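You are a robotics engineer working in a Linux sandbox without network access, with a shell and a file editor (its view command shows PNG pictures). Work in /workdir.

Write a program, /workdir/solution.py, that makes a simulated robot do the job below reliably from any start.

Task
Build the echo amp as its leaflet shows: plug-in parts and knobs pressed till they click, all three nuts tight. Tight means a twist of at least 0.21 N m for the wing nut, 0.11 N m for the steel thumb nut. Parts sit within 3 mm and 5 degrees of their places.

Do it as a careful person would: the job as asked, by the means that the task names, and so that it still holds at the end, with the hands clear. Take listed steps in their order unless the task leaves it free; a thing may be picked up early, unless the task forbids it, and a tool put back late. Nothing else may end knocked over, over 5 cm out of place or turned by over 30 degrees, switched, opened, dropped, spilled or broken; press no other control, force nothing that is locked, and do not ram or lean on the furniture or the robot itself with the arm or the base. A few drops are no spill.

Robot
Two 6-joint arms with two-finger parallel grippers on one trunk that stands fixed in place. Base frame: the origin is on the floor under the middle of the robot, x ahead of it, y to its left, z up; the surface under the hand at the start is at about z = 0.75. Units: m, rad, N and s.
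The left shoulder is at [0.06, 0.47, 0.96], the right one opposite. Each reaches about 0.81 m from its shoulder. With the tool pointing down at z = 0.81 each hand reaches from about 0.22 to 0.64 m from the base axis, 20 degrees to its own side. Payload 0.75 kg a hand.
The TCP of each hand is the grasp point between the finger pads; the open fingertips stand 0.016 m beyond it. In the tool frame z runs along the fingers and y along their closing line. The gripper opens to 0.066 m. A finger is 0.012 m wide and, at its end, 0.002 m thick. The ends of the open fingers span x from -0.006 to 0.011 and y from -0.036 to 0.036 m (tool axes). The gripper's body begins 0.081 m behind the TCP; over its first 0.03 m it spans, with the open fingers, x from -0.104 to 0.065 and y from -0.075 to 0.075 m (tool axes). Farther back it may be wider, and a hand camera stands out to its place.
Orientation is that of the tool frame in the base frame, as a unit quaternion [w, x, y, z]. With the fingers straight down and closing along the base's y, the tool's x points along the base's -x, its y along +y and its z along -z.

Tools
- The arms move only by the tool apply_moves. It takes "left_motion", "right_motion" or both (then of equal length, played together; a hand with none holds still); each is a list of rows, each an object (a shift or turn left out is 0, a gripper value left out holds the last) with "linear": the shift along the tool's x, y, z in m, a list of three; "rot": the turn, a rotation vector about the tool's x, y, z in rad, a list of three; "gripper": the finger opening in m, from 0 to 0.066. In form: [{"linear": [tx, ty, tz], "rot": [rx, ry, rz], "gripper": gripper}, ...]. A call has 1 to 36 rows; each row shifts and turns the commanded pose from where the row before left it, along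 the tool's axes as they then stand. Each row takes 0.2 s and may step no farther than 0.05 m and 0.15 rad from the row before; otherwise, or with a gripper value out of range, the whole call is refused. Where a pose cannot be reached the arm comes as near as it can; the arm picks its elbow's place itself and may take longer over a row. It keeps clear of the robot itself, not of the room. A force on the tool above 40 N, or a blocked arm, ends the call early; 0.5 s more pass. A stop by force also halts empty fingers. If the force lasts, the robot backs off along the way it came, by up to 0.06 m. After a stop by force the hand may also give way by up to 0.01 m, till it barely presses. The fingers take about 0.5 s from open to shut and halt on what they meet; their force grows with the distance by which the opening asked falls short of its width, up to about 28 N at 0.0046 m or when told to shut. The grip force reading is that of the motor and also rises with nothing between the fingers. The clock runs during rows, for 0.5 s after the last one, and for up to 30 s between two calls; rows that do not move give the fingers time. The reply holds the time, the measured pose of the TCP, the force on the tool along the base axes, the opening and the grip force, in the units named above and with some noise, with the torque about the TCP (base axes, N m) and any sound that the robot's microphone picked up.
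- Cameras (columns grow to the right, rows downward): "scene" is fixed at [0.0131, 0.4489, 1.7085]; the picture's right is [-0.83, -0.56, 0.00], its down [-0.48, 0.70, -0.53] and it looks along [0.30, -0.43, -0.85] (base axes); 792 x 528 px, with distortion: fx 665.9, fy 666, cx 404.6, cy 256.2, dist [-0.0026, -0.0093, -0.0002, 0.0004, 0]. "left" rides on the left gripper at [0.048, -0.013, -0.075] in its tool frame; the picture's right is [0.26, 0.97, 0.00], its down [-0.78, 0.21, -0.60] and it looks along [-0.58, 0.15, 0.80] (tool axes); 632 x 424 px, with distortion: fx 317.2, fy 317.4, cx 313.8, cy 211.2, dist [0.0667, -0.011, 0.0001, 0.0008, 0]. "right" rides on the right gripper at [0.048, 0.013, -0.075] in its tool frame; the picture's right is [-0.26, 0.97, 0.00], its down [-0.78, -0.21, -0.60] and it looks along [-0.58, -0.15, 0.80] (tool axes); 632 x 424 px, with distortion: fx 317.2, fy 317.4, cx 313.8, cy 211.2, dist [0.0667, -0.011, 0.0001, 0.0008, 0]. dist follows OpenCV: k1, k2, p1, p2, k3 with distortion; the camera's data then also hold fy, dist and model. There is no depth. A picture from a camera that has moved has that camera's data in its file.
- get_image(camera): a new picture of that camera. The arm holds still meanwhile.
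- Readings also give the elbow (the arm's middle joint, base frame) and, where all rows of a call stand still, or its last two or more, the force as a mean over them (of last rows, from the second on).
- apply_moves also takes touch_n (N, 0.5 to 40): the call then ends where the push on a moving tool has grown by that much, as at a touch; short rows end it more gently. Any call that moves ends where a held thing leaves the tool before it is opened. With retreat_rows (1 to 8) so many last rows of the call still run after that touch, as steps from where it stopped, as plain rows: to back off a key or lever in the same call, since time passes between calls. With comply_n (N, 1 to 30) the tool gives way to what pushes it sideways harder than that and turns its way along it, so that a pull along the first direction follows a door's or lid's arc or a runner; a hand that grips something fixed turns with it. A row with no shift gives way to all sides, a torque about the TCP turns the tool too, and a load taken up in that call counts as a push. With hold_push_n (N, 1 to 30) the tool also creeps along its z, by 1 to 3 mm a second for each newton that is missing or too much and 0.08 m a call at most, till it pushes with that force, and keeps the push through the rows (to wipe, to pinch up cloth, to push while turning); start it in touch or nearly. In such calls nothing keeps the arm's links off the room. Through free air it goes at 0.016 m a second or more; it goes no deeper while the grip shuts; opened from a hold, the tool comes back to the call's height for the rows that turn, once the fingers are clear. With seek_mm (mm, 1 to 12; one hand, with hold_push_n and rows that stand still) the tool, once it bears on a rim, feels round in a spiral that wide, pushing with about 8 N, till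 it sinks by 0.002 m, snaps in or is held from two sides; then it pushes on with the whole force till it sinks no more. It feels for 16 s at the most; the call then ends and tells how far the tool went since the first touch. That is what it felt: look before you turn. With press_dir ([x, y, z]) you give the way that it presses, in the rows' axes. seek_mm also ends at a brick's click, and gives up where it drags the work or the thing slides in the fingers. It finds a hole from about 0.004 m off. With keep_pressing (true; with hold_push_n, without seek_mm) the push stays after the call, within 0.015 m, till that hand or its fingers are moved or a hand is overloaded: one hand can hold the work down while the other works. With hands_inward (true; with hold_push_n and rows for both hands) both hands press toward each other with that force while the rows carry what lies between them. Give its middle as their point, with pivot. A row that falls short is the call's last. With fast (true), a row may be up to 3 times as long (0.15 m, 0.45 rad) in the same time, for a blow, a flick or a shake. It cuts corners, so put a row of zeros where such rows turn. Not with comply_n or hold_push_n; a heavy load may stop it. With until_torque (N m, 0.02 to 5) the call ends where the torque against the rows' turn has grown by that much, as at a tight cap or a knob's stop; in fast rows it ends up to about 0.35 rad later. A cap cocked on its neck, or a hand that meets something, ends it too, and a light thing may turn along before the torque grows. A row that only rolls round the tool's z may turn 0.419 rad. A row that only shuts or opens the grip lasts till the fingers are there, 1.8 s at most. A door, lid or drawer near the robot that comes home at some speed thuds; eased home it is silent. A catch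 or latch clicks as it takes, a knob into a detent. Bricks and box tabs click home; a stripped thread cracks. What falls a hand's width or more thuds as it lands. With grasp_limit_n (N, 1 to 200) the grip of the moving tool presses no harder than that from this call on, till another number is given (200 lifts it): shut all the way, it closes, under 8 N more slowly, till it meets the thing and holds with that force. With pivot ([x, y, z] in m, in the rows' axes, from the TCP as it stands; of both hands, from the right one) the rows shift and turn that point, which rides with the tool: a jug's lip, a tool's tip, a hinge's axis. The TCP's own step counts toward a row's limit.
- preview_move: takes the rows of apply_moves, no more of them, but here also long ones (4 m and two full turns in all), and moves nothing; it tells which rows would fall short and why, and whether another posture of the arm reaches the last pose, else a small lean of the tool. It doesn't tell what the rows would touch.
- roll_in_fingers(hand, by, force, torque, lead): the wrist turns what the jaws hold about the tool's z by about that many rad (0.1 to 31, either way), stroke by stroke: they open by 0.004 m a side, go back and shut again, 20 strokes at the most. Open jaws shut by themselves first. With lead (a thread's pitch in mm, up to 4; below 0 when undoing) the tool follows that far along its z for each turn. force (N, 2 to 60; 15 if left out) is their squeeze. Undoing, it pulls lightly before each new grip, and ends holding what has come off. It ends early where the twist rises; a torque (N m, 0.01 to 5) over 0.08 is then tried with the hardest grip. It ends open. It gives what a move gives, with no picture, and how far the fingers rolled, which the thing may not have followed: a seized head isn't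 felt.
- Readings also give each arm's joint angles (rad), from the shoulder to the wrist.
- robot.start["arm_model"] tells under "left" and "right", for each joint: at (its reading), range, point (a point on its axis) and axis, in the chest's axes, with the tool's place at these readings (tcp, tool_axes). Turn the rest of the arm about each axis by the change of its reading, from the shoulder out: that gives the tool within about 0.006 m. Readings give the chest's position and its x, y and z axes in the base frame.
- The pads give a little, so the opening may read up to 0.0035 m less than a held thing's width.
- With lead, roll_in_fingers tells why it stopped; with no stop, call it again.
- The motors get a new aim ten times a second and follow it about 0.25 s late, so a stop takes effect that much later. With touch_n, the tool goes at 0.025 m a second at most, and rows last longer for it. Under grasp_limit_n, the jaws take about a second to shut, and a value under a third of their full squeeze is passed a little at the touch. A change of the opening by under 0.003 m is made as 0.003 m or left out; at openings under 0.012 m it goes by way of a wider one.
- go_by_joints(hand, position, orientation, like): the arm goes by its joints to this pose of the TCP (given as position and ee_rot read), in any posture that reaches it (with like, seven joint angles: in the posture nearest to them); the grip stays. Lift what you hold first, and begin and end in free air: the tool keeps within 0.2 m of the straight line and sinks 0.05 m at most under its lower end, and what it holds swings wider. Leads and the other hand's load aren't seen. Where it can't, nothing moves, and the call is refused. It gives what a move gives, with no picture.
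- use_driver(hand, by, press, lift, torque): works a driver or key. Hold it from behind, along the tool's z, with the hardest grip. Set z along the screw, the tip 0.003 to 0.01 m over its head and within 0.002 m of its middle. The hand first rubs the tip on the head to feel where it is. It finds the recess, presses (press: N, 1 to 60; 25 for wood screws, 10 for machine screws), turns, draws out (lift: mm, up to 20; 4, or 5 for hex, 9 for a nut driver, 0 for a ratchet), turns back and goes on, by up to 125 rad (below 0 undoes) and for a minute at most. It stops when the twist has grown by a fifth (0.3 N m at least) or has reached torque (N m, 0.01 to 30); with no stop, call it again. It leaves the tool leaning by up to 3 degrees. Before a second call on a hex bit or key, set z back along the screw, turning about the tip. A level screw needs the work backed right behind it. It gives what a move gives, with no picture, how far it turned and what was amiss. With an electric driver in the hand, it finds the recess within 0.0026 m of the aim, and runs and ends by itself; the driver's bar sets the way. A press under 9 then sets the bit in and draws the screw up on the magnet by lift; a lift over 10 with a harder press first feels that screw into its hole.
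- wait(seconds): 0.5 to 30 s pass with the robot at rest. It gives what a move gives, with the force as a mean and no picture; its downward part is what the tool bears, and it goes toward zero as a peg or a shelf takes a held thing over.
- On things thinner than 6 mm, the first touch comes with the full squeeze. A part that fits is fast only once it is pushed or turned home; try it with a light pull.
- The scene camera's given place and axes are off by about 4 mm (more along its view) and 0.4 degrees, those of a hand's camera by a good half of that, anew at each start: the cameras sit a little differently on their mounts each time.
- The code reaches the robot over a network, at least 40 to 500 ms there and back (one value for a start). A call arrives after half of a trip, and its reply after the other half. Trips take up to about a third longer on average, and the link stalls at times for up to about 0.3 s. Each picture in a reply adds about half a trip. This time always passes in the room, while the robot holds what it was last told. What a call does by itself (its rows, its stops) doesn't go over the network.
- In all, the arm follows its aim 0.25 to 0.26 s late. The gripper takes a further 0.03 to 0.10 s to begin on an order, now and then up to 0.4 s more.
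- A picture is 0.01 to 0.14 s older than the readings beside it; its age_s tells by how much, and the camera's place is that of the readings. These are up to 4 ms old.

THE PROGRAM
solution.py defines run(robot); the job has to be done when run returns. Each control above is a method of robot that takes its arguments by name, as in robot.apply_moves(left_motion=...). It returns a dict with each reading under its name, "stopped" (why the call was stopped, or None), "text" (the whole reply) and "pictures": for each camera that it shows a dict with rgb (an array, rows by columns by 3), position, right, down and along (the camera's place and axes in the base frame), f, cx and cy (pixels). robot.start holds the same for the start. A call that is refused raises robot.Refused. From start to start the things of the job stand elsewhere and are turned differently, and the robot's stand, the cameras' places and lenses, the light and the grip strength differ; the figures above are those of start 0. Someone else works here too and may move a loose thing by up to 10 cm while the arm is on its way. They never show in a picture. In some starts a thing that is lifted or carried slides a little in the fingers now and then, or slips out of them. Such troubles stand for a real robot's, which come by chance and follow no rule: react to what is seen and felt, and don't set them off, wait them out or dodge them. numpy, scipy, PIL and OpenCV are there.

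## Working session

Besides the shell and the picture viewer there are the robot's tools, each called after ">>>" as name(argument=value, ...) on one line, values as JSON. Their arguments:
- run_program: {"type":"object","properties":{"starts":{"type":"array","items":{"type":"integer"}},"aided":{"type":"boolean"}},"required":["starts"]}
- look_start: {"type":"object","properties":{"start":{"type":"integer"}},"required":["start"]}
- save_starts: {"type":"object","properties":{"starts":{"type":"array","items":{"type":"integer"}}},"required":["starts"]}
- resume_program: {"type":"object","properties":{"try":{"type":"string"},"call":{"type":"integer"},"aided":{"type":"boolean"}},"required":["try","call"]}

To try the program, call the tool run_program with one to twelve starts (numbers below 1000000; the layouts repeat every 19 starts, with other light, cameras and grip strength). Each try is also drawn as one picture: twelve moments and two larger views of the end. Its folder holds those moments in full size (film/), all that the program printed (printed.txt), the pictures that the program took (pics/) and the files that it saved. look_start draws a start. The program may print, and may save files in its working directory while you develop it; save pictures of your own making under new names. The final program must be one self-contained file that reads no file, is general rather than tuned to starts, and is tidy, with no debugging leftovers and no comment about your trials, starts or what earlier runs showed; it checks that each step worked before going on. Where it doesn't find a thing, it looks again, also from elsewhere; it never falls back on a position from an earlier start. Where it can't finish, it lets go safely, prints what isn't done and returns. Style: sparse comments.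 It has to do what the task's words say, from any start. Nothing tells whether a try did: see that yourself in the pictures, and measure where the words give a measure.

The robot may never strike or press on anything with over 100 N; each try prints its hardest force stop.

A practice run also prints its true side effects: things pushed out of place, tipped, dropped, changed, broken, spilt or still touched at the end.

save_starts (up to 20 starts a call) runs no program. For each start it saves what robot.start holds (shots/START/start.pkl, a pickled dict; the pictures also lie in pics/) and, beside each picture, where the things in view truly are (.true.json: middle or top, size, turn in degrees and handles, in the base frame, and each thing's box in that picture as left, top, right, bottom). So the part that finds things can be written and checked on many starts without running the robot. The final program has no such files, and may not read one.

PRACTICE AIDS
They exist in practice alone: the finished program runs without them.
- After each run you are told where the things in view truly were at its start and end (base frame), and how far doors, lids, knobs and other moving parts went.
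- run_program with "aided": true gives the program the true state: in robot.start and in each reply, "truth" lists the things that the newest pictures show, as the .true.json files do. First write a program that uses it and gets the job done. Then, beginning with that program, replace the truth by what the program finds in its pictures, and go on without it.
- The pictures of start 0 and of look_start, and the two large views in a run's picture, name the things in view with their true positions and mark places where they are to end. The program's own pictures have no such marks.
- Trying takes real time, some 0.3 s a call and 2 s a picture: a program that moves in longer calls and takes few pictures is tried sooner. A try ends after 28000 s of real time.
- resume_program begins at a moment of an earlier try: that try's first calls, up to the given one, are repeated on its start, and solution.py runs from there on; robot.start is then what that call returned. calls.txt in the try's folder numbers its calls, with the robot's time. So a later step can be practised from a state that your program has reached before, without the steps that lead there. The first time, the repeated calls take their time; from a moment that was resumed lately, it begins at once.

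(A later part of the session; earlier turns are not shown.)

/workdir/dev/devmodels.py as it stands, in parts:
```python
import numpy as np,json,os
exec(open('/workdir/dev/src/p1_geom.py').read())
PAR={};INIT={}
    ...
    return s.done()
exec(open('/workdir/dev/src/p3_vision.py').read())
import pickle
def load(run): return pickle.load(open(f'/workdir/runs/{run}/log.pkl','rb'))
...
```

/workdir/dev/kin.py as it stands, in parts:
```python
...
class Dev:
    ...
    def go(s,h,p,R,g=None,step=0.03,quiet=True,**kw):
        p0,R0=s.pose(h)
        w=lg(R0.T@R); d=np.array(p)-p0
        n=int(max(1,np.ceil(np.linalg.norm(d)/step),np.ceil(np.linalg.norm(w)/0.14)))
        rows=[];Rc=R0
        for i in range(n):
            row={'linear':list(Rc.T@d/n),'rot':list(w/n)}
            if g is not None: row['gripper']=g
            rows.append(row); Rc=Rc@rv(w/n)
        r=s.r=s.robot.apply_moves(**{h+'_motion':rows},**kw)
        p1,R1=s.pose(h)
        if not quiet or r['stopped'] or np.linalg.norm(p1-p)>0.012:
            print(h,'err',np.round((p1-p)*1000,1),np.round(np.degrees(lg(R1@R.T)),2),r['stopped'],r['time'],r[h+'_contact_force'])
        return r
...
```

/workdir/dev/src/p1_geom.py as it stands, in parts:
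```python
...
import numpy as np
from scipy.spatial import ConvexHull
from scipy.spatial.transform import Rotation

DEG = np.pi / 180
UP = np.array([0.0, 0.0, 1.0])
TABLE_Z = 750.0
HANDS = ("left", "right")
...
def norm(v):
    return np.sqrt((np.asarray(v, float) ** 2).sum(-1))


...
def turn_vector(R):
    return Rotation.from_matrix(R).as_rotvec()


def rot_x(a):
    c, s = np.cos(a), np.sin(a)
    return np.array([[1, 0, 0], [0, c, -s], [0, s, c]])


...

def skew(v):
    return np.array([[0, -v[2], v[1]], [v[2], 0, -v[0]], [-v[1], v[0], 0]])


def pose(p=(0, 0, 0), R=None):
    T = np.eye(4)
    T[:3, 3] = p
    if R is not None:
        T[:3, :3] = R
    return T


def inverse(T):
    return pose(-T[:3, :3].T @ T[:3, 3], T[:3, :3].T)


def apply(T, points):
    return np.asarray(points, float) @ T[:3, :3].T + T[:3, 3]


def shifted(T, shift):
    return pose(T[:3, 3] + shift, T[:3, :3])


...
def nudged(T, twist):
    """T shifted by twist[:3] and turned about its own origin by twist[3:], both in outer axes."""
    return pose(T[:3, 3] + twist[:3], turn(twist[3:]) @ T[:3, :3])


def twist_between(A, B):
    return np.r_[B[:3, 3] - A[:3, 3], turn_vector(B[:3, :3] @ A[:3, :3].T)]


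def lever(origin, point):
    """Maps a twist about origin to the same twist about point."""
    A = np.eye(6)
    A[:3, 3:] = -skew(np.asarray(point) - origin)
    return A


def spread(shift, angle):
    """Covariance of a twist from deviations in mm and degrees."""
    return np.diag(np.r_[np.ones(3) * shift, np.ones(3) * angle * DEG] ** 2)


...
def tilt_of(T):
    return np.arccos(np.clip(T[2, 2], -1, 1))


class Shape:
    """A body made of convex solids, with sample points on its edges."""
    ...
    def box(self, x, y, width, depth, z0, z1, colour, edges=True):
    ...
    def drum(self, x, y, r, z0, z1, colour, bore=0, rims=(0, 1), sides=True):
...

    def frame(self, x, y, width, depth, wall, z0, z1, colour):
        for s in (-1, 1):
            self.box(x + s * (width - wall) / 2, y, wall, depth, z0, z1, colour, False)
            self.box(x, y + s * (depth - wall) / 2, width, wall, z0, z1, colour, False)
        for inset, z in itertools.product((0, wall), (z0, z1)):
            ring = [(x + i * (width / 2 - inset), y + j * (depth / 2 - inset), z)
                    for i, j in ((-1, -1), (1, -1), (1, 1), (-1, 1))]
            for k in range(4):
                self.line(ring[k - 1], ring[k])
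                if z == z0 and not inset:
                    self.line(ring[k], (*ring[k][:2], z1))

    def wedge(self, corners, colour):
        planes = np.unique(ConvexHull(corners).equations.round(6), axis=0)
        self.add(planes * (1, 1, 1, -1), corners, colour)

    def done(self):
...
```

View /tmp/a.png

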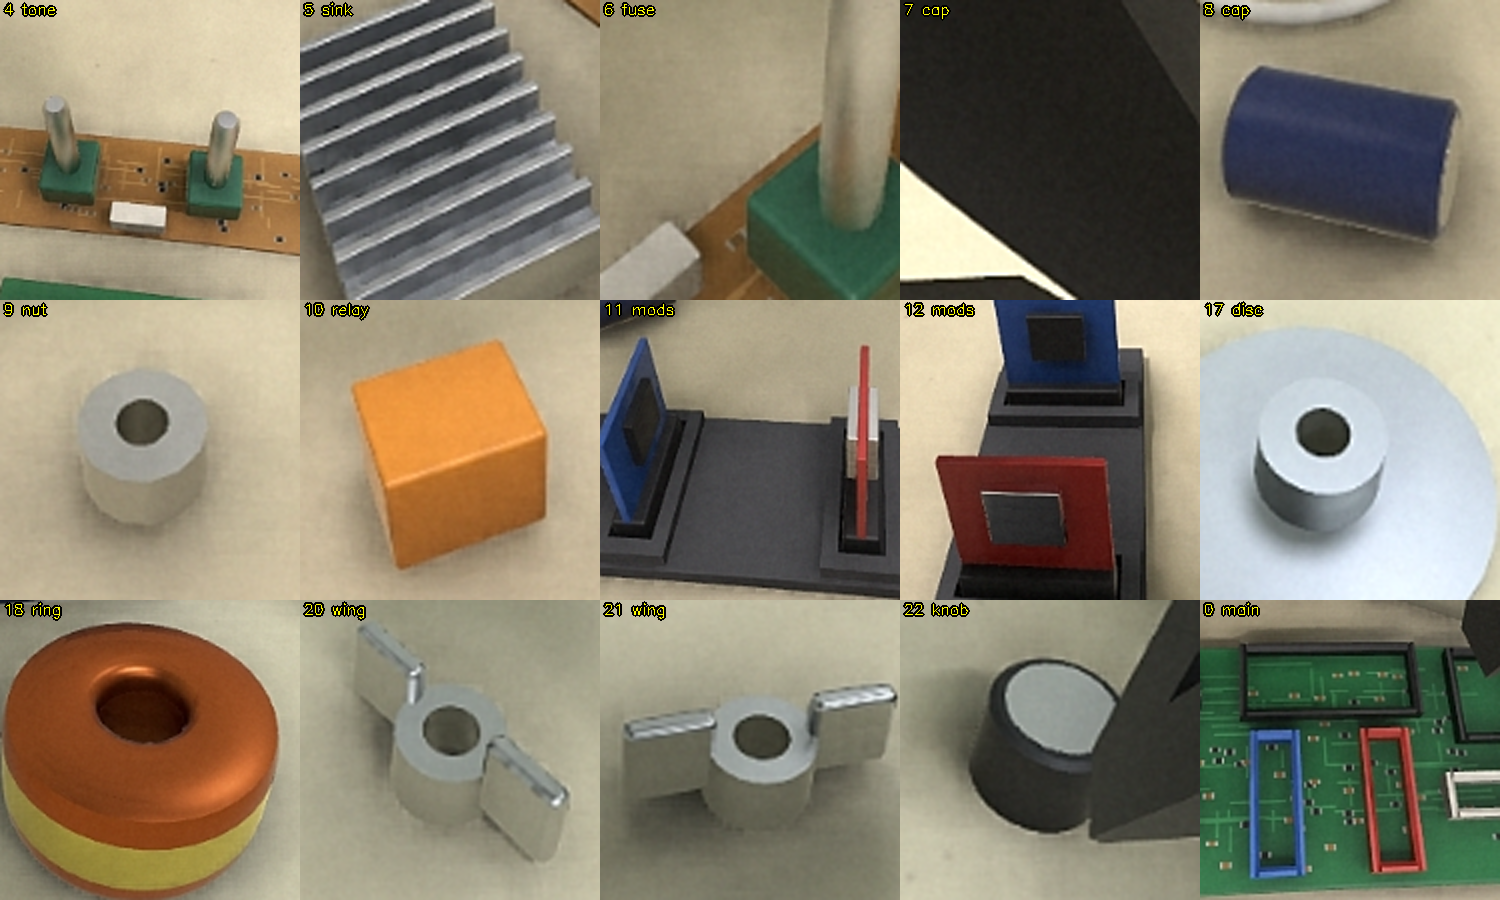

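```bash
cd /workdir; cat dev/t2.py; python3 dev/t2.py 2>&1 | tail -30; python3 -c "
import pickle,numpy as np
for n in range(0,19,3):
    s=pickle.load(open(f'shots/{n}/start.pkl','rb'));m=s['arm_model']
    print(n,s['chest position'],s['chest axes'][0],m['left']['point'][1],m['right']['point'][1],s['left_position'],s['right_position'],s['pictures']['left']['f'],s['pictures']['left']['rgb'].shape)
"
```

```text
from devmodels import *
import kin
from scipy.optimize import least_squares
np.set_printoptions(precision=2,suppress=True,linewidth=170)
L=load('005_start0');CP=pickle.load(open('ch_poses.pkl','rb'))
D=[]
for i,T in CP.items():
    e=L[i];h=e['hand'];Tt=toolpose(e['read'],h);C=campose(e['pic'])
    q=kin.qof(h,e['read']);qc=kin.ik(h,*e['cmd'][h])
    D.append(dict(h=h,q=q,qc=qc,Tt=Tt,M=inverse(Tt)@C,obs=inverse(T)@C))
def FK(h,q): p,R=kin.fk(h,q);return pose(p*1000,R)
def grav(h,q):
    def U(q):
        R2=kin.rz(q[0])@kin.ry(q[1]);R3=R2@kin.ry(q[2]);p,R=kin.fk(h,q);e=R2@kin.UP;w=e+R3[:,2]*.3
        return 9.81*(0.79*(R2@[0.016,0,.206])[2]+.32*(e+R3[:,2]*.106)[2]+.41*(e+R3[:,2]*.25)[2]+.115*(w+R[:,2]*.047)[2]+.6*(w+R@[-.02,0,.115])[2])
    return -np.array([(U(q+1e-4*d)-U(q))/1e-4 for d in np.eye(6)])
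for d in D: d['g']=grav(d['h'],d['q'])
def run(useg,useb,show=False):
    def f(x):
        r=[];W=pose((466+x[0],-30+x[1],750),rot_z(-88*DEG+x[2]*DEG))
        for d in D:
            k=3+(d['h']=='right')*24;y=x[k:k+24]
            dq=y[:6]+useg*y[12:18]*d['g']+useb*y[18:24]*np.tanh((d['qc']-d['q'])/.002)
            T=d['Tt']@inverse(FK(d['h'],d['q']))@FK(d['h'],d['q']+dq*DEG)
            C=T@d['M']@pose(y[6:9],turn(y[9:12]*DEG));E=twist_between(C,W@d['obs']);E=lever((W@d['obs'])[:3,3],W[:3,3])@E
            r+=[*(E[:3]/.5),*(E[3:]/DEG/.15)]
        for k in(3,27): y=x[k:k+24];r+=[*(y[:6]/3),*(y[6:9]/2),*(y[9:12]/.25),*(y[12:18]/3),*(y[18:]/1)]
        return np.r_[r,x[:3]/.4]
    s=least_squares(f,np.zeros(51));R=s.fun[:6*len(D)].reshape(-1,6)*[.5,.5,.5,.15,.15,.15]
    print(useg,useb,'rms',R[:16].std(0),R[16:].std(0),s.x[:3])
    for k in(3,27):y=s.x[k:k+24];print('  off',y[:6],'cam',y[6:12],'\n  g',y[12:18],'b',y[18:])
    if show:
        for d,r in zip(D,R): print(r,d['g'],(d['qc']-d['q'])/DEG)
run(0,0);run(1,0);run(1,1,True)
Traceback (most recent call last):
  File "/workdir/dev/t2.py", line 5, in <module>
    L=load('005_start0');CP=pickle.load(open('ch_poses.pkl','rb'))
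                                        ~~~~^^^^^^^^^^^^^^^^^^^^^
FileNotFoundError: [Errno 2] No such file or directory: 'ch_poses.pkl'
0 [-0.0001, -0.0001, 0.96] [1.0, -0.0002, 0.0] [0.06, 0.47, 0.0] [0.06, -0.47, 0.0] [0.3378, 0.1021, 1.0367] [0.3674, -0.197, 1.013] 317.2 (424, 632, 3)
3 [0.0001, -0.0001, 0.9601] [1.0, 0.0, 0.0] [0.06, 0.47, 0.0] [0.06, -0.47, 0.0] [0.345, 0.0695, 0.9915] [0.445, -0.3349, 1.0432] 317.2 (424, 632, 3)
6 [0.0, 0.0, 0.9601] [1.0, 0.0, 0.0] [0.06, 0.47, 0.0] [0.06, -0.47, 0.0] [0.3423, 0.0807, 0.9699] [0.423, -0.3239, 1.0268] 317.2 (424, 632, 3)
9 [0.0001, 0.0001, 0.96] [1.0, 0.0, 0.0] [0.06, 0.47, 0.0] [0.06, -0.47, 0.0] [0.3309, 0.1234, 1.0443] [0.314, -0.1619, 1.0454] 317.2 (424, 632, 3)
12 [-0.0001, 0.0, 0.96] [1.0, -0.0002, 0.0] [0.06, 0.47, 0.0] [0.06, -0.47, 0.0] [0.3905, 0.1436, 0.9697] [0.3078, -0.1737, 1.0637] 317.2 (424, 632, 3)
15 [0.0002, -0.0002, 0.96] [1.0, -0.0002, 0.0] [0.06, 0.47, 0.0] [0.06, -0.47, 0.0] [0.3518, 0.0005, 0.9698] [0.3405, -0.2421, 1.0693] 317.2 (424, 632, 3)
18 [-0.0001, 0.0, 0.96] [1.0, 0.0, 0.0] [0.06, 0.47, 0.0] [0.06, -0.47, 0.0] [0.3637, 0.2047, 1.0286] [0.3469, -0.059, 0.9689] 317.2 (424, 632, 3)
```

```bash
cd /workdir/dev; python3 t2.py 2>&1 | head -15; python3 t2.py | tail -22
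```

```text
0 0 rms [0.16 0.41 0.35 0.05 0.1  0.09] [0.25 0.28 0.33 0.03 0.05 0.07] [ 0.02 -0.92  0.3 ]
  off [-0.16  0.22 -0.15 -0.28 -0.25 -0.76] cam [ 1.77 -1.65 -0.77  0.06 -0.13 -0.14] 
  g [ 0.  0. -0.  0. -0. -0.] b [-0. -0. -0. -0. -0.  0.]
  off [ 0.75  0.65 -0.29 -2.3   0.07  0.74] cam [-3.4   0.1  -1.91 -0.11  0.12  0.14] 
  g [0. 0. 0. 0. 0. 0.] b [0. 0. 0. 0. 0. 0.]
1 0 rms [0.13 0.24 0.32 0.06 0.06 0.04] [0.18 0.15 0.15 0.06 0.05 0.04] [ 0.09 -0.35  0.34]
  off [-0.13  0.15 -1.16 -0.28 -0.03 -0.77] cam [ 1.78 -2.64  0.82 -0.07 -0.17 -0.17] 
  g [-0.   -0.02  0.31  0.89 -0.02 -1.23] b [-0. -0. -0.  0. -0.  0.]
  off [ 0.77  0.96  0.04 -2.29  0.14  0.68] cam [-3.31 -0.09 -1.6  -0.15  0.11  0.14] 
  g [ 0.   -0.03 -0.16  0.26  0.39 -0.6 ] b [0. 0. 0. 0. 0. 0.]
1 1 rms [0.13 0.23 0.32 0.06 0.06 0.04] [0.15 0.17 0.14 0.06 0.05 0.02] [ 0.09 -0.34  0.34]
  off [-0.12  0.04 -1.35 -0.28 -0.03 -0.75] cam [ 1.78 -2.62  0.83 -0.08 -0.17 -0.17] 
  g [ 0.   -0.01  0.37  0.9  -0.03 -0.91] b [ 0.   -0.01  0.    0.    0.   -0.02]
  off [ 0.77  0.94  0.41 -2.28  0.14  0.69] cam [-3.3  -0.08 -1.68 -0.14  0.1   0.14] 
  g [ 0.   -0.03 -0.27  0.2   0.31 -0.57] b [-0.   -0.    0.01 -0.01 -0.02  0.03]
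[-0.25  0.34 -0.34 -0.17 -0.04 -0.1 ] [-0.    8.64  3.53  0.35  0.08  0.  ] [-0.1   1.44 -2.54  0.12  1.43 -0.02]
[ 0.08  0.21 -0.04 -0.04  0.08 -0.04] [-0.    8.2   3.68 -0.1   0.29 -0.03] [-0.12  0.44 -0.55 -0.    0.28 -0.15]
[-0.06  0.19 -0.33 -0.07 -0.   -0.04] [-0.    7.3   3.63  0.16  0.29 -0.  ] [ 0.2  -0.73 -0.56 -0.02  1.01  0.25]
[ 0.12 -0.44  0.44 -0.06  0.03  0.06] [-0.    8.06  3.59 -0.02  0.2   0.03] [-0.09  0.64 -0.86  0.07  0.37  0.38]
[-0.08  0.03 -0.34 -0.13  0.06  0.  ] [-0.    7.85  3.57  0.16  0.23  0.01] [-0.11 -1.27  0.4  -0.28 -0.25 -0.02]
[-0.08 -0.17 -0.44 -0.05  0.05 -0.03] [-0.    7.98  3.65  0.07  0.3  -0.02] [-0.09  0.18 -0.06 -0.17 -0.44 -0.34]
[-0.12 -0.02  0.05 -0.05 -0.01 -0.02] [-0.    7.88  3.52  0.13  0.11 -0.03] [ 0.12 -0.07  0.39  0.04 -0.49 -0.19]
[ 0.12  0.29 -0.1   0.05 -0.02 -0.01] [-0.    7.49  3.4  -0.02  0.33 -0.02] [-0.04 -1.33  0.9   0.95 -0.93 -0.41]
[-0.14 -0.04 -0.06  0.08  0.06  0.04] [-0.    6.23  3.34 -0.23  0.23  0.02] [-0.15 -1.16  0.75  0.66  0.01 -0.78]
[-0.01 -0.27  0.05  0.08 -0.06  0.01] [-0.    6.58  3.35  0.17  0.31 -0.02] [-0.1   0.44 -0.33 -0.32 -0.37  0.08]
[ 0.03 -0.11 -0.05  0.04 -0.05 -0.  ] [-0.    7.44  3.43  0.02  0.37  0.  ] [-0.2   0.21  0.26  0.91 -0.62 -0.83]
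[ 0.23 -0.08  0.    0.02 -0.01  0.01] [-0.    7.64  3.43 -0.03  0.26 -0.03] [ 0.07  0.29 -0.08 -0.12 -0.38  0.  ]
[ 0.15  0.02 -0.13  0.   -0.05  0.02] [-0.    8.01  3.52  0.15  0.17 -0.  ] [ 0.29  0.01  0.03  0.34 -0.4   0.17]
[ 0.03  0.24 -0.06 -0.11  0.   -0.04] [-0.    8.54  3.49  0.17  0.06 -0.03] [ 0.19 -0.61  1.3   0.12 -1.04 -0.01]
[-0.    0.09 -0.14 -0.03 -0.03 -0.01] [-0.    8.35  3.55  0.28  0.11 -0.03] [ 0.17 -2.02  1.43 -0.02 -0.88  0.43]
[-0.05  0.22 -0.19  0.01 -0.05 -0.02] [-0.    8.08  3.52  0.18  0.17  0.  ] [ 0.03 -1.93  1.1   0.53 -0.76  0.07]
[-0.21 -0.06  0.14  0.02 -0.1   0.03] [-0.    8.45  3.55 -0.01  0.14  0.02] [ 0.12 -0.22  0.49  0.33 -0.78  0.09]
[-0.19 -0.32 -0.13  0.07 -0.03  0.01] [-0.    6.63  3.45  0.16  0.26 -0.02] [ 0.21 -1.34  0.55 -0.13 -0.5  -0.09]
[-0.16  0.02 -0.15 -0.1   0.01 -0.02] [-0.    8.34  3.52  0.07  0.17 -0.02] [ 0.19  0.45 -0.28  0.08 -0.19  0.08]
[ 0.32 -0.05  0.14 -0.06  0.    0.01] [-0.    8.49  3.5  -0.13  0.06  0.02] [ 0.15  0.69 -1.    0.58  0.29 -0.04]
[-0.05 -0.07  0.34  0.04  0.03  0.06] [-0.    6.91  3.41 -0.26  0.18 -0.01] [-0.15 -1.38  0.9   0.53 -0.47 -0.54]
[ 0.17  0.2   0.12 -0.03  0.1  -0.02] [-0.    8.76  3.55 -0.01  0.12  0.  ] [ 0.01 -0.14  0.06 -0.08 -0.26  0.1 ]
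```

```bash
cd /workdir/dev; mkdir -p old; cp src/p1_geom.py src/p3_vision.py old/; sed -i "s#/workdir/dev/src/p1_geom.py#/workdir/dev/old/p1_geom.py#; s#/workdir/dev/src/p3_vision.py#/workdir/dev/old/p3_vision.py#" devmodels.py
python3 - <<'EOF'
s=open('/workdir/dev/src/p1_geom.py').read()
a=s.index('def rot_x(a):');b=s.index('def skew(v):')
s=s[:a]+'''def about(axis, angle):
    angle = np.asarray(angle, float)
    i, j = (axis + 1) % 3, (axis + 2) % 3
    R = np.zeros(angle.shape + (3, 3))
    R[..., axis, axis] = 1
    R[..., i, i] = R[..., j, j] = np.cos(angle)
    R[..., j, i], R[..., i, j] = np.sin(angle), -np.sin(angle)
    return R


'''+s[b:]
a=s.index('def pose(');b=s.index('def inverse(')
s=s[:a]+'''def pose(p=(0, 0, 0), R=np.eye(3)):
    T = np.zeros(np.broadcast_shapes(np.shape(p)[:-1], np.shape(R)[:-2]) + (4, 4))
    T[..., :3, :3], T[..., :3, 3], T[..., 3, 3] = R, p, 1
    return T


def spin(angle):
    return pose(R=about(Z, angle))


'''+s[b:]
s=s.replace("    return pose(T[:3, 3] + shift, T[:3, :3])","    return pose(T[..., :3, 3] + shift, T[..., :3, :3])")
s=s.replace("DEG = np.pi / 180\n","DEG = np.pi / 180\nX, Y, Z = 0, 1, 2\n").replace("from scipy.spatial import ConvexHull","from scipy.linalg import block_diag\nfrom scipy.spatial import ConvexHull")
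s=s.replace("return np.arccos(np.clip(T[2, 2], -1, 1))","return np.arccos(np.clip(T[..., 2, 2], -1, 1))")
open('/workdir/dev/src/p1_geom.py','w').write(s)
EOF
cat > src/p2_parts.py <<'EOF'
# ---------------------------------------------------------------- the kit

# Colours are red, green, blue and whether the surface mirrors its surroundings.
BENCH = (215, 202, 172, 0)
BLACK = (45, 44, 44, 0)
SLATE = (70, 70, 74, 0)
WHITE = (235, 230, 222, 0)
STEEL = (175, 175, 172, 1)
PLATE = (150, 155, 160, 1)
SILVER = (190, 192, 190, 1)
BORE = (75, 70, 55, 0)
BRASS = (190, 140, 45, 0)
COPPER = (190, 95, 35, 0)
GREEN = (50, 125, 70, 0)
POT = (55, 125, 92, 0)
BLUE = (60, 110, 210, 0)
NAVY = (52, 66, 125, 0)
RED = (205, 60, 52, 0)
BROWN = (185, 125, 60, 0)
ORANGE = (250, 160, 60, 0)
YELLOW = (225, 200, 50, 0)

POST = (-62, 30)
STUDS = [(-88, -16), (88, -16)]
SHAFTS = [(x, -46) for x in (-57, -19, 19, 57)]
SOCKETS = {"sink": (2, 18.3, 44.3, 18.4, BLACK), "relay": (40.5, 14.3, 20.5, 23.3, BLACK),
           "blue": (-12, -9.65, 11.6, 30.6, BLUE), "red": (14, -9.65, 11.6, 30.6, RED),
           "fuse": (39, -9.65, 23.6, 9.7, WHITE)}
CAP_SOCKETS = [(-40, 13.35), (-40, -10.65)]


def chassis_shape():
    s = Shape(3.0)
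    s.box(0, 0, 207, 138.6, 1.6, 2, PLATE)
    s.frame(0, 0, 200, 132, 2.4, 2, 8.1, PLATE)
    s.step = 1.5
    for i, j in itertools.product((-1, 0, 1), (-1, 1)):
        s.drum(34 + 53 * i, 30 + 22 * j, 4, 2, 12.1, WHITE)
    for i in (-1, 1):
        s.drum(34 + 53 * i, 8, 1.85, 12.1, 16.5, WHITE, rims=())
        s.drum(71 * i, -40, 1.85, 25, 29, WHITE, rims=())
    for i in (-1, 0, 1):
        s.box(71 * i, -46, 7.9, 23.9, 2, 25, WHITE)
    for x, y in STUDS:
        s.drum(x, y, 3.8, 2, 54.6, BRASS)
        s.drum(x, y, 2.45, 54.6, 69, STEEL, rims=())
    s.drum(*POST, 8.05, 2, 20, BLACK, rims=(0,))
    s.drum(*POST, 4.5, 20, 26, BLACK, rims=(), sides=False)
    s.drum(*POST, 2.85, 26, 44, STEEL, rims=())
    return s.done()


def main_shape():
    s = Shape(2.0)
    s.box(0, 0, 116, 55.8, 0, 1.6, GREEN)
    for i in (-1, 1):
        s.spot(53 * i, -22, 2.05, 1.6, SILVER)
    for x, y in CAP_SOCKETS:
        s.drum(x, y, 10.6, 1.6, 6.4, BLACK, bore=8.25)
    for x, y, width, depth, colour in SOCKETS.values():
        s.frame(x, y, width, depth, 2, 1.6, 6.4, colour)
    return s.done()


def tone_shape():
    s = Shape(2.0)
    s.box(0, 0, 152, 26, 0, 1.6, BROWN)
    for i in (-1, 1):
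        s.spot(71 * i, 6, 2.25, 1.6, SILVER)
    for x, _ in SHAFTS:
        s.box(x, 0, 13.5, 13.5, 1.6, 11.4, POT)
        s.drum(x, 0, 3, 11.4, 45, STEEL)
    s.box(0, 9.4, 14, 5, 1.6, 7.6, WHITE)
    return s.done()


def hood_shape():
    s = Shape(4.0)
    s.box(0, 0, 205, 137.2, 0, 54, NAVY)
    s.step = 1.5
    for x, y in SHAFTS:
        s.spot(x, y, 4.7, 54, (12, 12, 14, 1))
    for x, y in STUDS:
        s.spot(x, y, 3.55, 54, (12, 12, 14, 1))
    for i in (-1, 1):
        s.drum(42 * i, 6, 4.6, 54, 76, STEEL, rims=(0,))
    s.box(0, 6, 84, 9.2, 79.5, 88.5, STEEL, False)
    return s.done()


def ring_shape():
    s = Shape(2.0)
    s.drum(0, 0, 28, 7, 19, YELLOW)
    s.drum(0, 0, 27.7, 3, 23, COPPER, rims=(), sides=False)
    s.drum(0, 0, 25, 0, 26, COPPER, rims=(), sides=False)
    return s.done()


def disc_shape():
    s = Shape(1.5)
    s.drum(0, 0, 23, 0, 1.5, STEEL, rims=(1,), sides=False)
    s.drum(0, 0, 7.5, 1.5, 9, STEEL)
    s.spot(0, 0, 3.2, 9, BORE)
    return s.done()


def wing_shape():
    s = Shape(1.2)
    s.drum(0, 0, 6.5, 0, 9, STEEL)
    s.spot(0, 0, 3.2, 9, BORE)
    for i in (-1, 1):
        s.box(11 * i, 0, 10, 2.4, 3, 13, STEEL)
    return s.done()


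def nut_shape():
    s = Shape(1.2)
    s.drum(0, 0, 7, 0, 10, STEEL)
    s.spot(0, 0, 2.8, 10, BORE)
    return s.done()


def knob_shape():
    s = Shape(1.2)
    s.drum(0, 0, 9.5, 0, 14, BLACK)
    s.drum(0, 0, 8.6, 14, 16, BLACK, rims=(), sides=False)
    s.spot(0, 0, 7.3, 16, SILVER)
    return s.done()


def cap_shape():
    s = Shape(1.2)
    s.drum(0, 0, 8, 0, 26, NAVY)
    s.spot(0, 0, 7, 26, SILVER)
    return s.done()


def relay_shape():
    s = Shape(1.2)
    s.box(0, 0, 15.8, 18.8, 0, 17, ORANGE)
    return s.done()


def fuse_shape():
    s = Shape(1.2)
    s.box(0, 0, 19, 5, 0, 17, YELLOW)
    return s.done()


def sink_shape():
    s = Shape(1.5)
    s.box(0, 0, 40, 14, 0, 32, STEEL)
    return s.done()


def module_shape(colour, chip):
    s = Shape(1.2)
    s.box(0, 0, 7, 26, 0, 8, BLACK)
    s.box(0, 0, 1.6, 24, 8, 31, colour)
    s.box(0, 0, 5, 12, 15, 26, chip)
    return s.done()


def rack_shape():
    s = Shape(3.0)
    s.box(0, 0, 44, 140, 0, 4, SLATE)
    for i in (-1, 0, 1):
        s.frame(0, 45 * i, 36, 16, 3, 4, 8, SLATE)
    return s.done()


# A finger's cross sections from its tip back: z, x from and to, and its inner and outer face.
FINGER = [(16, -1.3, 7.5, 0, 2), (-15, -12.5, 15, 3, 15.1), (-45, -26, 29, 3, 27), (-78, -26, 29, 0, 30)]


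def finger_shape(side, margin):
    s = Shape(1.5)
    rings = [[(x, side * u, z + margin) for x in (x0 - margin, x1 + margin) for u in (inner, outer + margin)]
             for z, x0, x1, inner, outer in FINGER]
    for near, far in zip(rings, rings[1:]):
        s.wedge(near + far, BLACK)
    for k in (0, 3):
        s.line(rings[0][k], rings[1][k])
    s.line(rings[0][0], rings[0][2])
    return s.done()


EOF
python3 - <<'EOF'
s=open('/workdir/dev/src/p1_geom.py').read()
s=s.replace('''    def frame(self, x, y, width''','''    def spot(self, x, y, r, z, colour):
        self.drum(x, y, r, z, z + 0.02, colour, rims=(1,), sides=False)

    def frame(self, x, y, width''')
open('/workdir/dev/src/p1_geom.py','w').write(s)
EOF
cat > src/p4_filter.py <<'EOF'
# ---------------------------------------------------------------- knowing where things are

class Filter:
    """One Kalman filter over the errors of the arms and the poses of all things."""

    def __init__(self):
        self.cov, self.frames = np.zeros((0, 0)), []

    def add(self, frame, cov):
        first = len(self.cov)
        self.cov = block_diag(self.cov, cov)
        self.frames.append(frame)
        return slice(first, len(self.cov))

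    def doubt(self, H):
        return H @ self.cov @ H.T

    def update(self, H, info, pull):
        """Takes in a measurement of H @ state, given as information matrix and vector."""
        cross = self.cov @ H.T
        gain = cross @ np.linalg.inv(np.eye(len(H)) + info @ H @ cross)
        self.cov = self.cov - gain @ info @ cross.T
        self.cov = (self.cov + self.cov.T) / 2
        step = gain @ pull
        for frame in self.frames:
            frame.correct(step[frame.slot])

    def remap(self, slot, rows, noise):
        """The state in slot becomes rows @ state, plus noise."""
        F = np.eye(len(self.cov))
        F[slot] = rows
        self.cov = F @ self.cov @ F.T
        self.cov[slot, slot] += noise


class Frame:
    """A pose that rides on a parent frame, or stands in the room."""

    def __init__(self, kalman, parent, local, cov):
        self.kalman, self.parent, self.local = kalman, parent, local
        self.slot = kalman.add(self, cov)

    @property
    def T(self):
        return self.parent.T @ self.local if self.parent else self.local

    @property
    def place(self):
        return self.T[:3, 3]

    def axes(self):
        return np.kron(np.eye(2), self.parent.T[:3, :3] if self.parent else np.eye(3))

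    def jacobian(self):
        J = np.zeros((6, len(self.kalman.cov)))
        if self.parent:
            J = lever(self.parent.place, self.place) @ self.parent.jacobian()
        J[:, self.slot] += self.axes()
        return J

    def against(self, other, point=None):
        """How the state moves this frame as seen from the other: a twist about point, in room axes."""
        point = self.place if point is None else point
        J = lever(self.place, point) @ self.jacobian()
        return J - lever(other.place, point) @ other.jacobian() if other else J

    def correct(self, step):
        self.local = nudged(self.local, step)

    def attach(self, parent):
        rows, T = self.against(parent), self.T
        self.parent, self.local = parent, inverse(parent.T) @ T if parent else T
        self.kalman.remap(self.slot, self.axes().T @ rows, 0)

    def reset(self, parent, local, cov):
        self.parent, self.local = parent, local
        self.kalman.remap(self.slot, 0, cov)

    def loosen(self, cov):
        """Adds doubt, given in room axes."""
        self.kalman.cov[self.slot, self.slot] += self.axes().T @ cov @ self.axes()


EOF
cat > src/p5_arm.py <<'EOF'
# ---------------------------------------------------------------- the arms

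UPPER_ARM = np.array([59.55, 0.0, 300.0])
FOREARM, HAND_LENGTH = 300.0, 199.7
LOWEST = np.array([-3.0, -1.7, 0.0, -3.0, 0.25, -3.0])
HIGHEST = np.array([3.0, 1.2, 3.05, 3.0, 2.17, 3.0])
STRETCH = norm(UPPER_ARM) + FOREARM
DOWN = np.diag([-1.0, 1.0, -1.0])
WOBBLE = spread(0.25, 0.06)
# How far an aim must move before a joint turns back, in rad.
PLAY = np.array([5, 22, 10, 5, 8, 4]) * 1e-3


def chain(q):
    """Tool poses from the shoulder for joint angles (..., 6), with the joints' points and axes."""
    waist = about(Z, q[..., 0])
    fore = waist @ about(Y, q[..., 1] + q[..., 2])
    rolled = fore @ about(Z, q[..., 3])
    hand = rolled @ about(Y, q[..., 4]) @ about(Z, q[..., 5])
    elbow = waist @ about(Y, q[..., 1]) @ UPPER_ARM
    wrist = elbow + FOREARM * fore[..., Z]
    points = np.stack([0 * elbow, 0 * elbow, elbow, wrist, wrist, wrist], -2)
    axes = np.stack([waist[..., Z], waist[..., Y], waist[..., Y], fore[..., Z], rolled[..., Y], hand[..., Z]], -2)
    return pose(wrist + HAND_LENGTH * hand[..., Z], hand), points, axes


def joints_for(T):
    """Joint angles for tool poses from the shoulder, and the reach to spare (below 0: out of reach)."""
    wrist = T[..., :3, 3] - HAND_LENGTH * T[..., :3, Z]
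    upper, bend = norm(UPPER_ARM), np.arctan2(UPPER_ARM[X], UPPER_ARM[Z])
    elbow = np.arccos(np.clip((norm(wrist) ** 2 - upper ** 2 - FOREARM ** 2) / (2 * upper * FOREARM), -1, 1))
    waist = np.arctan2(wrist[..., Y], wrist[..., X])
    shoulder = np.arctan2(norm(wrist[..., :2]), wrist[..., Z]) - bend
    shoulder = shoulder - np.arctan2(FOREARM * np.sin(elbow), upper + FOREARM * np.cos(elbow))
    M = np.swapaxes(about(Z, waist) @ about(Y, shoulder + elbow + bend), -1, -2) @ T[..., :3, :3]
    q = np.stack([waist, shoulder, elbow + bend, np.arctan2(M[..., 1, 2], M[..., 0, 2]),
                  np.arccos(np.clip(M[..., 2, 2], -1, 1)), np.arctan2(M[..., 2, 1], -M[..., 2, 0])], -1)
    return q, np.minimum(STRETCH - norm(wrist), 200 * np.minimum(q - LOWEST, HIGHEST - q).min(-1))


def camera_pose(picture):
    u, _, vt = np.linalg.svd(np.array([picture[k] for k in ("right", "down", "along")], float).T)
    return pose(1000 * np.array(picture["position"], float), u @ vt)


class Arm(Frame):
    """An arm as the frame of its tool. Its state: joint offsets, joint sag and what those leave unexplained."""

    def __init__(self, robot, kalman, name):
        self.robot, self.kalman, self.name, self.parent = robot, kalman, name, None
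        start = robot.start
        model, chest = start["arm_model"][name], 1000 * np.array(start["chest position"])
        self.shoulder = 1000 * np.array(model["point"][1]) + chest.round()
        self.signs = np.array([-1, 1, 1, -1, 1, -1]) if name == "left" else np.ones(6)
        self.state = np.zeros(18)
        sag = np.array([0, 0.08, 0.2, 0.5, 0.5, 0]) * DEG
        self.slot = kalman.add(self, block_diag(np.eye(6) * (1.5 * DEG) ** 2, np.diag(sag ** 2), WOBBLE))
        self.load, self.held, self.opening = 0.0, None, 66.0
        self.read, self.q, self.heading = None, None, np.zeros(6)
        self.take_in(start)
        self.read = pose(1000 * np.array(model["tcp"]) + chest.round(), Rotation.from_matrix(
            np.array(model["tool_axes"]).T).as_matrix())
        self.mount = inverse(self.read) @ camera_pose(start["pictures"][name])
        self.aim = self.exact_joints()
        self.camera = Frame(kalman, self, self.mount, spread(2.5, 0.25))
        self.refresh()

    def take_in(self, reply):
        w, x, y, z = reply[f"{self.name}_ee_rot"]
        self.reply = reply
        self.q = np.array(reply[f"{self.name}_joint angles"])[[0, 1, 3, 4, 5, 6]] * self.signs
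        self.gap = 1000 * reply[f"{self.name}_finger_gap"]
        self.force = np.array(reply[f"{self.name}_contact_force"])
        self.moved_to(pose(1000 * np.array(reply[f"{self.name}_position"]), Rotation.from_quat([x, y, z, w]).as_matrix()))

    def moved_to(self, read):
        if self.read is not None:
            step = twist_between(self.read, read)
            self.forget(norm(step[:3]) / 150 + norm(step[3:]) / 1.5)
        self.read = read
        self.refresh()

    def forget(self, amount):
        kept, last = np.exp(-amount), slice(self.slot.stop - 6, self.slot.stop)
        self.state[12:] *= kept
        self.kalman.cov[last] *= kept
        self.kalman.cov[:, last] *= kept
        self.kalman.cov[last, last] += (1 - kept ** 2) * WOBBLE

    def torques(self, q):
        T, points, axes = chain(q)
        masses = [(points[2], 9, 2), (points[3], 6, 3), (apply(T, (-20, 0, -85)), 6, 6), (T[:3, 3], self.load, 6)]
        return sum(weight / 1000 * (axes * np.cross(at - points, -UP)).sum(1) * (np.arange(6) < carriers)
                   for at, weight, carriers in masses)

    def bend(self, q):
        return self.state[:6] + self.state[6:12] * self.torques(q)

    def twists(self, q):
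        T, points, axes = chain(q)
        return np.c_[np.cross(axes, T[:3, 3] - points), axes].T

    def refresh(self):
        unread = inverse(chain(self.q)[0]) @ shifted(self.read, -self.shoulder)
        self.local = nudged(shifted(chain(self.q + self.bend(self.q))[0] @ unread, self.shoulder), self.state[12:])

    def jacobian(self):
        J, twists = np.zeros((6, len(self.kalman.cov))), self.twists(self.q + self.bend(self.q))
        J[:, self.slot] = np.c_[twists, twists * self.torques(self.q), np.eye(6)]
        return J

    def correct(self, step):
        self.state += step
        self.refresh()

    def exact_joints(self):
        """The joint readings, made finer by the pose reading."""
        weight = np.r_[np.full(3, 1 / 0.04), np.full(3, 1 / 6e-4)]
        J = self.twists(self.q) * weight[:, None]
        miss = twist_between(shifted(chain(self.q)[0], self.shoulder), self.read) * weight
        return self.q + np.linalg.solve(J.T @ J + np.eye(6) / 3e-4 ** 2, J.T @ miss)

    def spare_reach(self, T):
        return joints_for(shifted(T, -self.shoulder))[1]

    def joints(self, T):
        """The joint readings at which the tool truly has this pose."""
        q = joints_for(shifted(nudged(T, -self.state[12:]), -self.shoulder))[0]
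        return q - self.bend(q)

    def call(self, control, **arguments):
        before = self.q
        reply = getattr(self.robot, control)(**arguments)
        self.take_in(reply)
        self.heading = np.where(np.abs(self.q - before) > 1.5e-3, np.sign(self.q - before), self.heading)
        if reply["stopped"]:
            self.aim = self.exact_joints()
        return reply

    def follow(self, path, opening=None, **options):
        """Plays joint aims as rows, one after another. Returns the last reply."""
        aims = [self.aim]
        for q in path:
            step = twist_between(*chain(np.array([aims[-1], q]))[0])
            count = int(max(norm(step[:3]) / 42, np.abs(q - aims[-1]).max() / 0.11, norm(step[3:]) / 0.12)) + 1
            aims += list(np.linspace(aims[-1], q, count + 1)[1:])
        poses = chain(np.array(aims))[0]
        steps = [inverse(a) @ b for a, b in zip(poses, poses[1:])]
        self.opening = self.opening if opening is None else opening
        rows = [{"linear": (s[:3, 3] / 1000).tolist(), "rot": turn_vector(s[:3, :3]).tolist(),
                 "gripper": self.opening / 1000} for s in steps]
        for first in range(0, len(rows), 36):
            self.aim = aims[min(first + 36, len(rows))]
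            reply = self.call("apply_moves", **{f"{self.name}_motion": rows[first:first + 36]}, **options)
            if reply["stopped"]:
                break
        return reply

    def grip(self, opening, **options):
        return self.follow([self.aim], opening, **options)

    def line(self, A, B, pace=25.0):
        """Joint angles along a straight way from one true pose to another."""
        step = twist_between(A, B)
        count = int(max(norm(step[:3]) / pace, norm(step[3:]) / 0.1)) + 1
        return [self.joints(nudged(A, step * (k + 1) / count)) for k in range(count)]

    def glide(self, T, pace=25.0, opening=None, **options):
        """Moves straight to T; each joint is led by as much as it trails when it goes that way."""
        path, now = np.array(self.line(self.T, T, pace)), self.exact_joints()
        way = np.where(np.abs(path - now) > 1e-3, np.sign(path - now), self.heading)
        return self.follow(path + self.aim - now + PLAY * (way - self.heading) / 2, opening, **options)

    def picture(self):
        picture = self.robot.get_image(camera=self.name)["pictures"][self.name]
        self.moved_to(camera_pose(picture) @ inverse(self.mount))
        return picture


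EOF
```

```text
(no output)
```

```bash
cd /workdir/dev; ls -la src old; wc -l src/*; tail -20 src/p5_arm.py; grep -n "def spot\|def about\|def spin" src/p1_geom.py
```

```text
old:
total 32
drwxr-xr-x 2 agent agent 4096 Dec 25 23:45 .
drwxr-xr-x 5 agent agent 4096 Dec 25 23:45 ..
-rw-r--r-- 1 agent agent 8204 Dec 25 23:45 p1_geom.py
-rw-r--r-- 1 agent agent 9568 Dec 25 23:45 p3_vision.py

src:
total 56
drwxr-xr-x 2 agent agent 4096 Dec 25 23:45 .
drwxr-xr-x 5 agent agent 4096 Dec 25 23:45 ..
-rw-r--r-- 1 agent agent 8490 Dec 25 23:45 p1_geom.py
-rw-r--r-- 1 agent agent 5151 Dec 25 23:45 p2_parts.py
-rw-r--r-- 1 agent agent 9568 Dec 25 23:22 p3_vision.py
-rw-r--r-- 1 agent agent 2875 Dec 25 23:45 p4_filter.py
-rw-r--r-- 1 agent agent 8732 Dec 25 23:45 p5_arm.py
  230 src/p1_geom.py
  187 src/p2_parts.py
  182 src/p3_vision.py
   83 src/p4_filter.py
  179 src/p5_arm.py
  861 total
        return self.follow([self.aim], opening, **options)

    def line(self, A, B, pace=25.0):
        """Joint angles along a straight way from one true pose to another."""
        step = twist_between(A, B)
        count = int(max(norm(step[:3]) / pace, norm(step[3:]) / 0.1)) + 1
        return [self.joints(nudged(A, step * (k + 1) / count)) for k in range(count)]

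    def glide(self, T, pace=25.0, opening=None, **options):
        """Moves straight to T; each joint is led by as much as it trails when it goes that way."""
        path, now = np.array(self.line(self.T, T, pace)), self.exact_joints()
        way = np.where(np.abs(path - now) > 1e-3, np.sign(path - now), self.heading)
        return self.follow(path + self.aim - now + PLAY * (way - self.heading) / 2, opening, **options)

    def picture(self):
        picture = self.robot.get_image(camera=self.name)["pictures"][self.name]
        self.moved_to(camera_pose(picture) @ inverse(self.mount))
        return picture


44:def about(axis, angle):
64:def spin(angle):
162:    def spot(self, x, y, r, z, colour):
```

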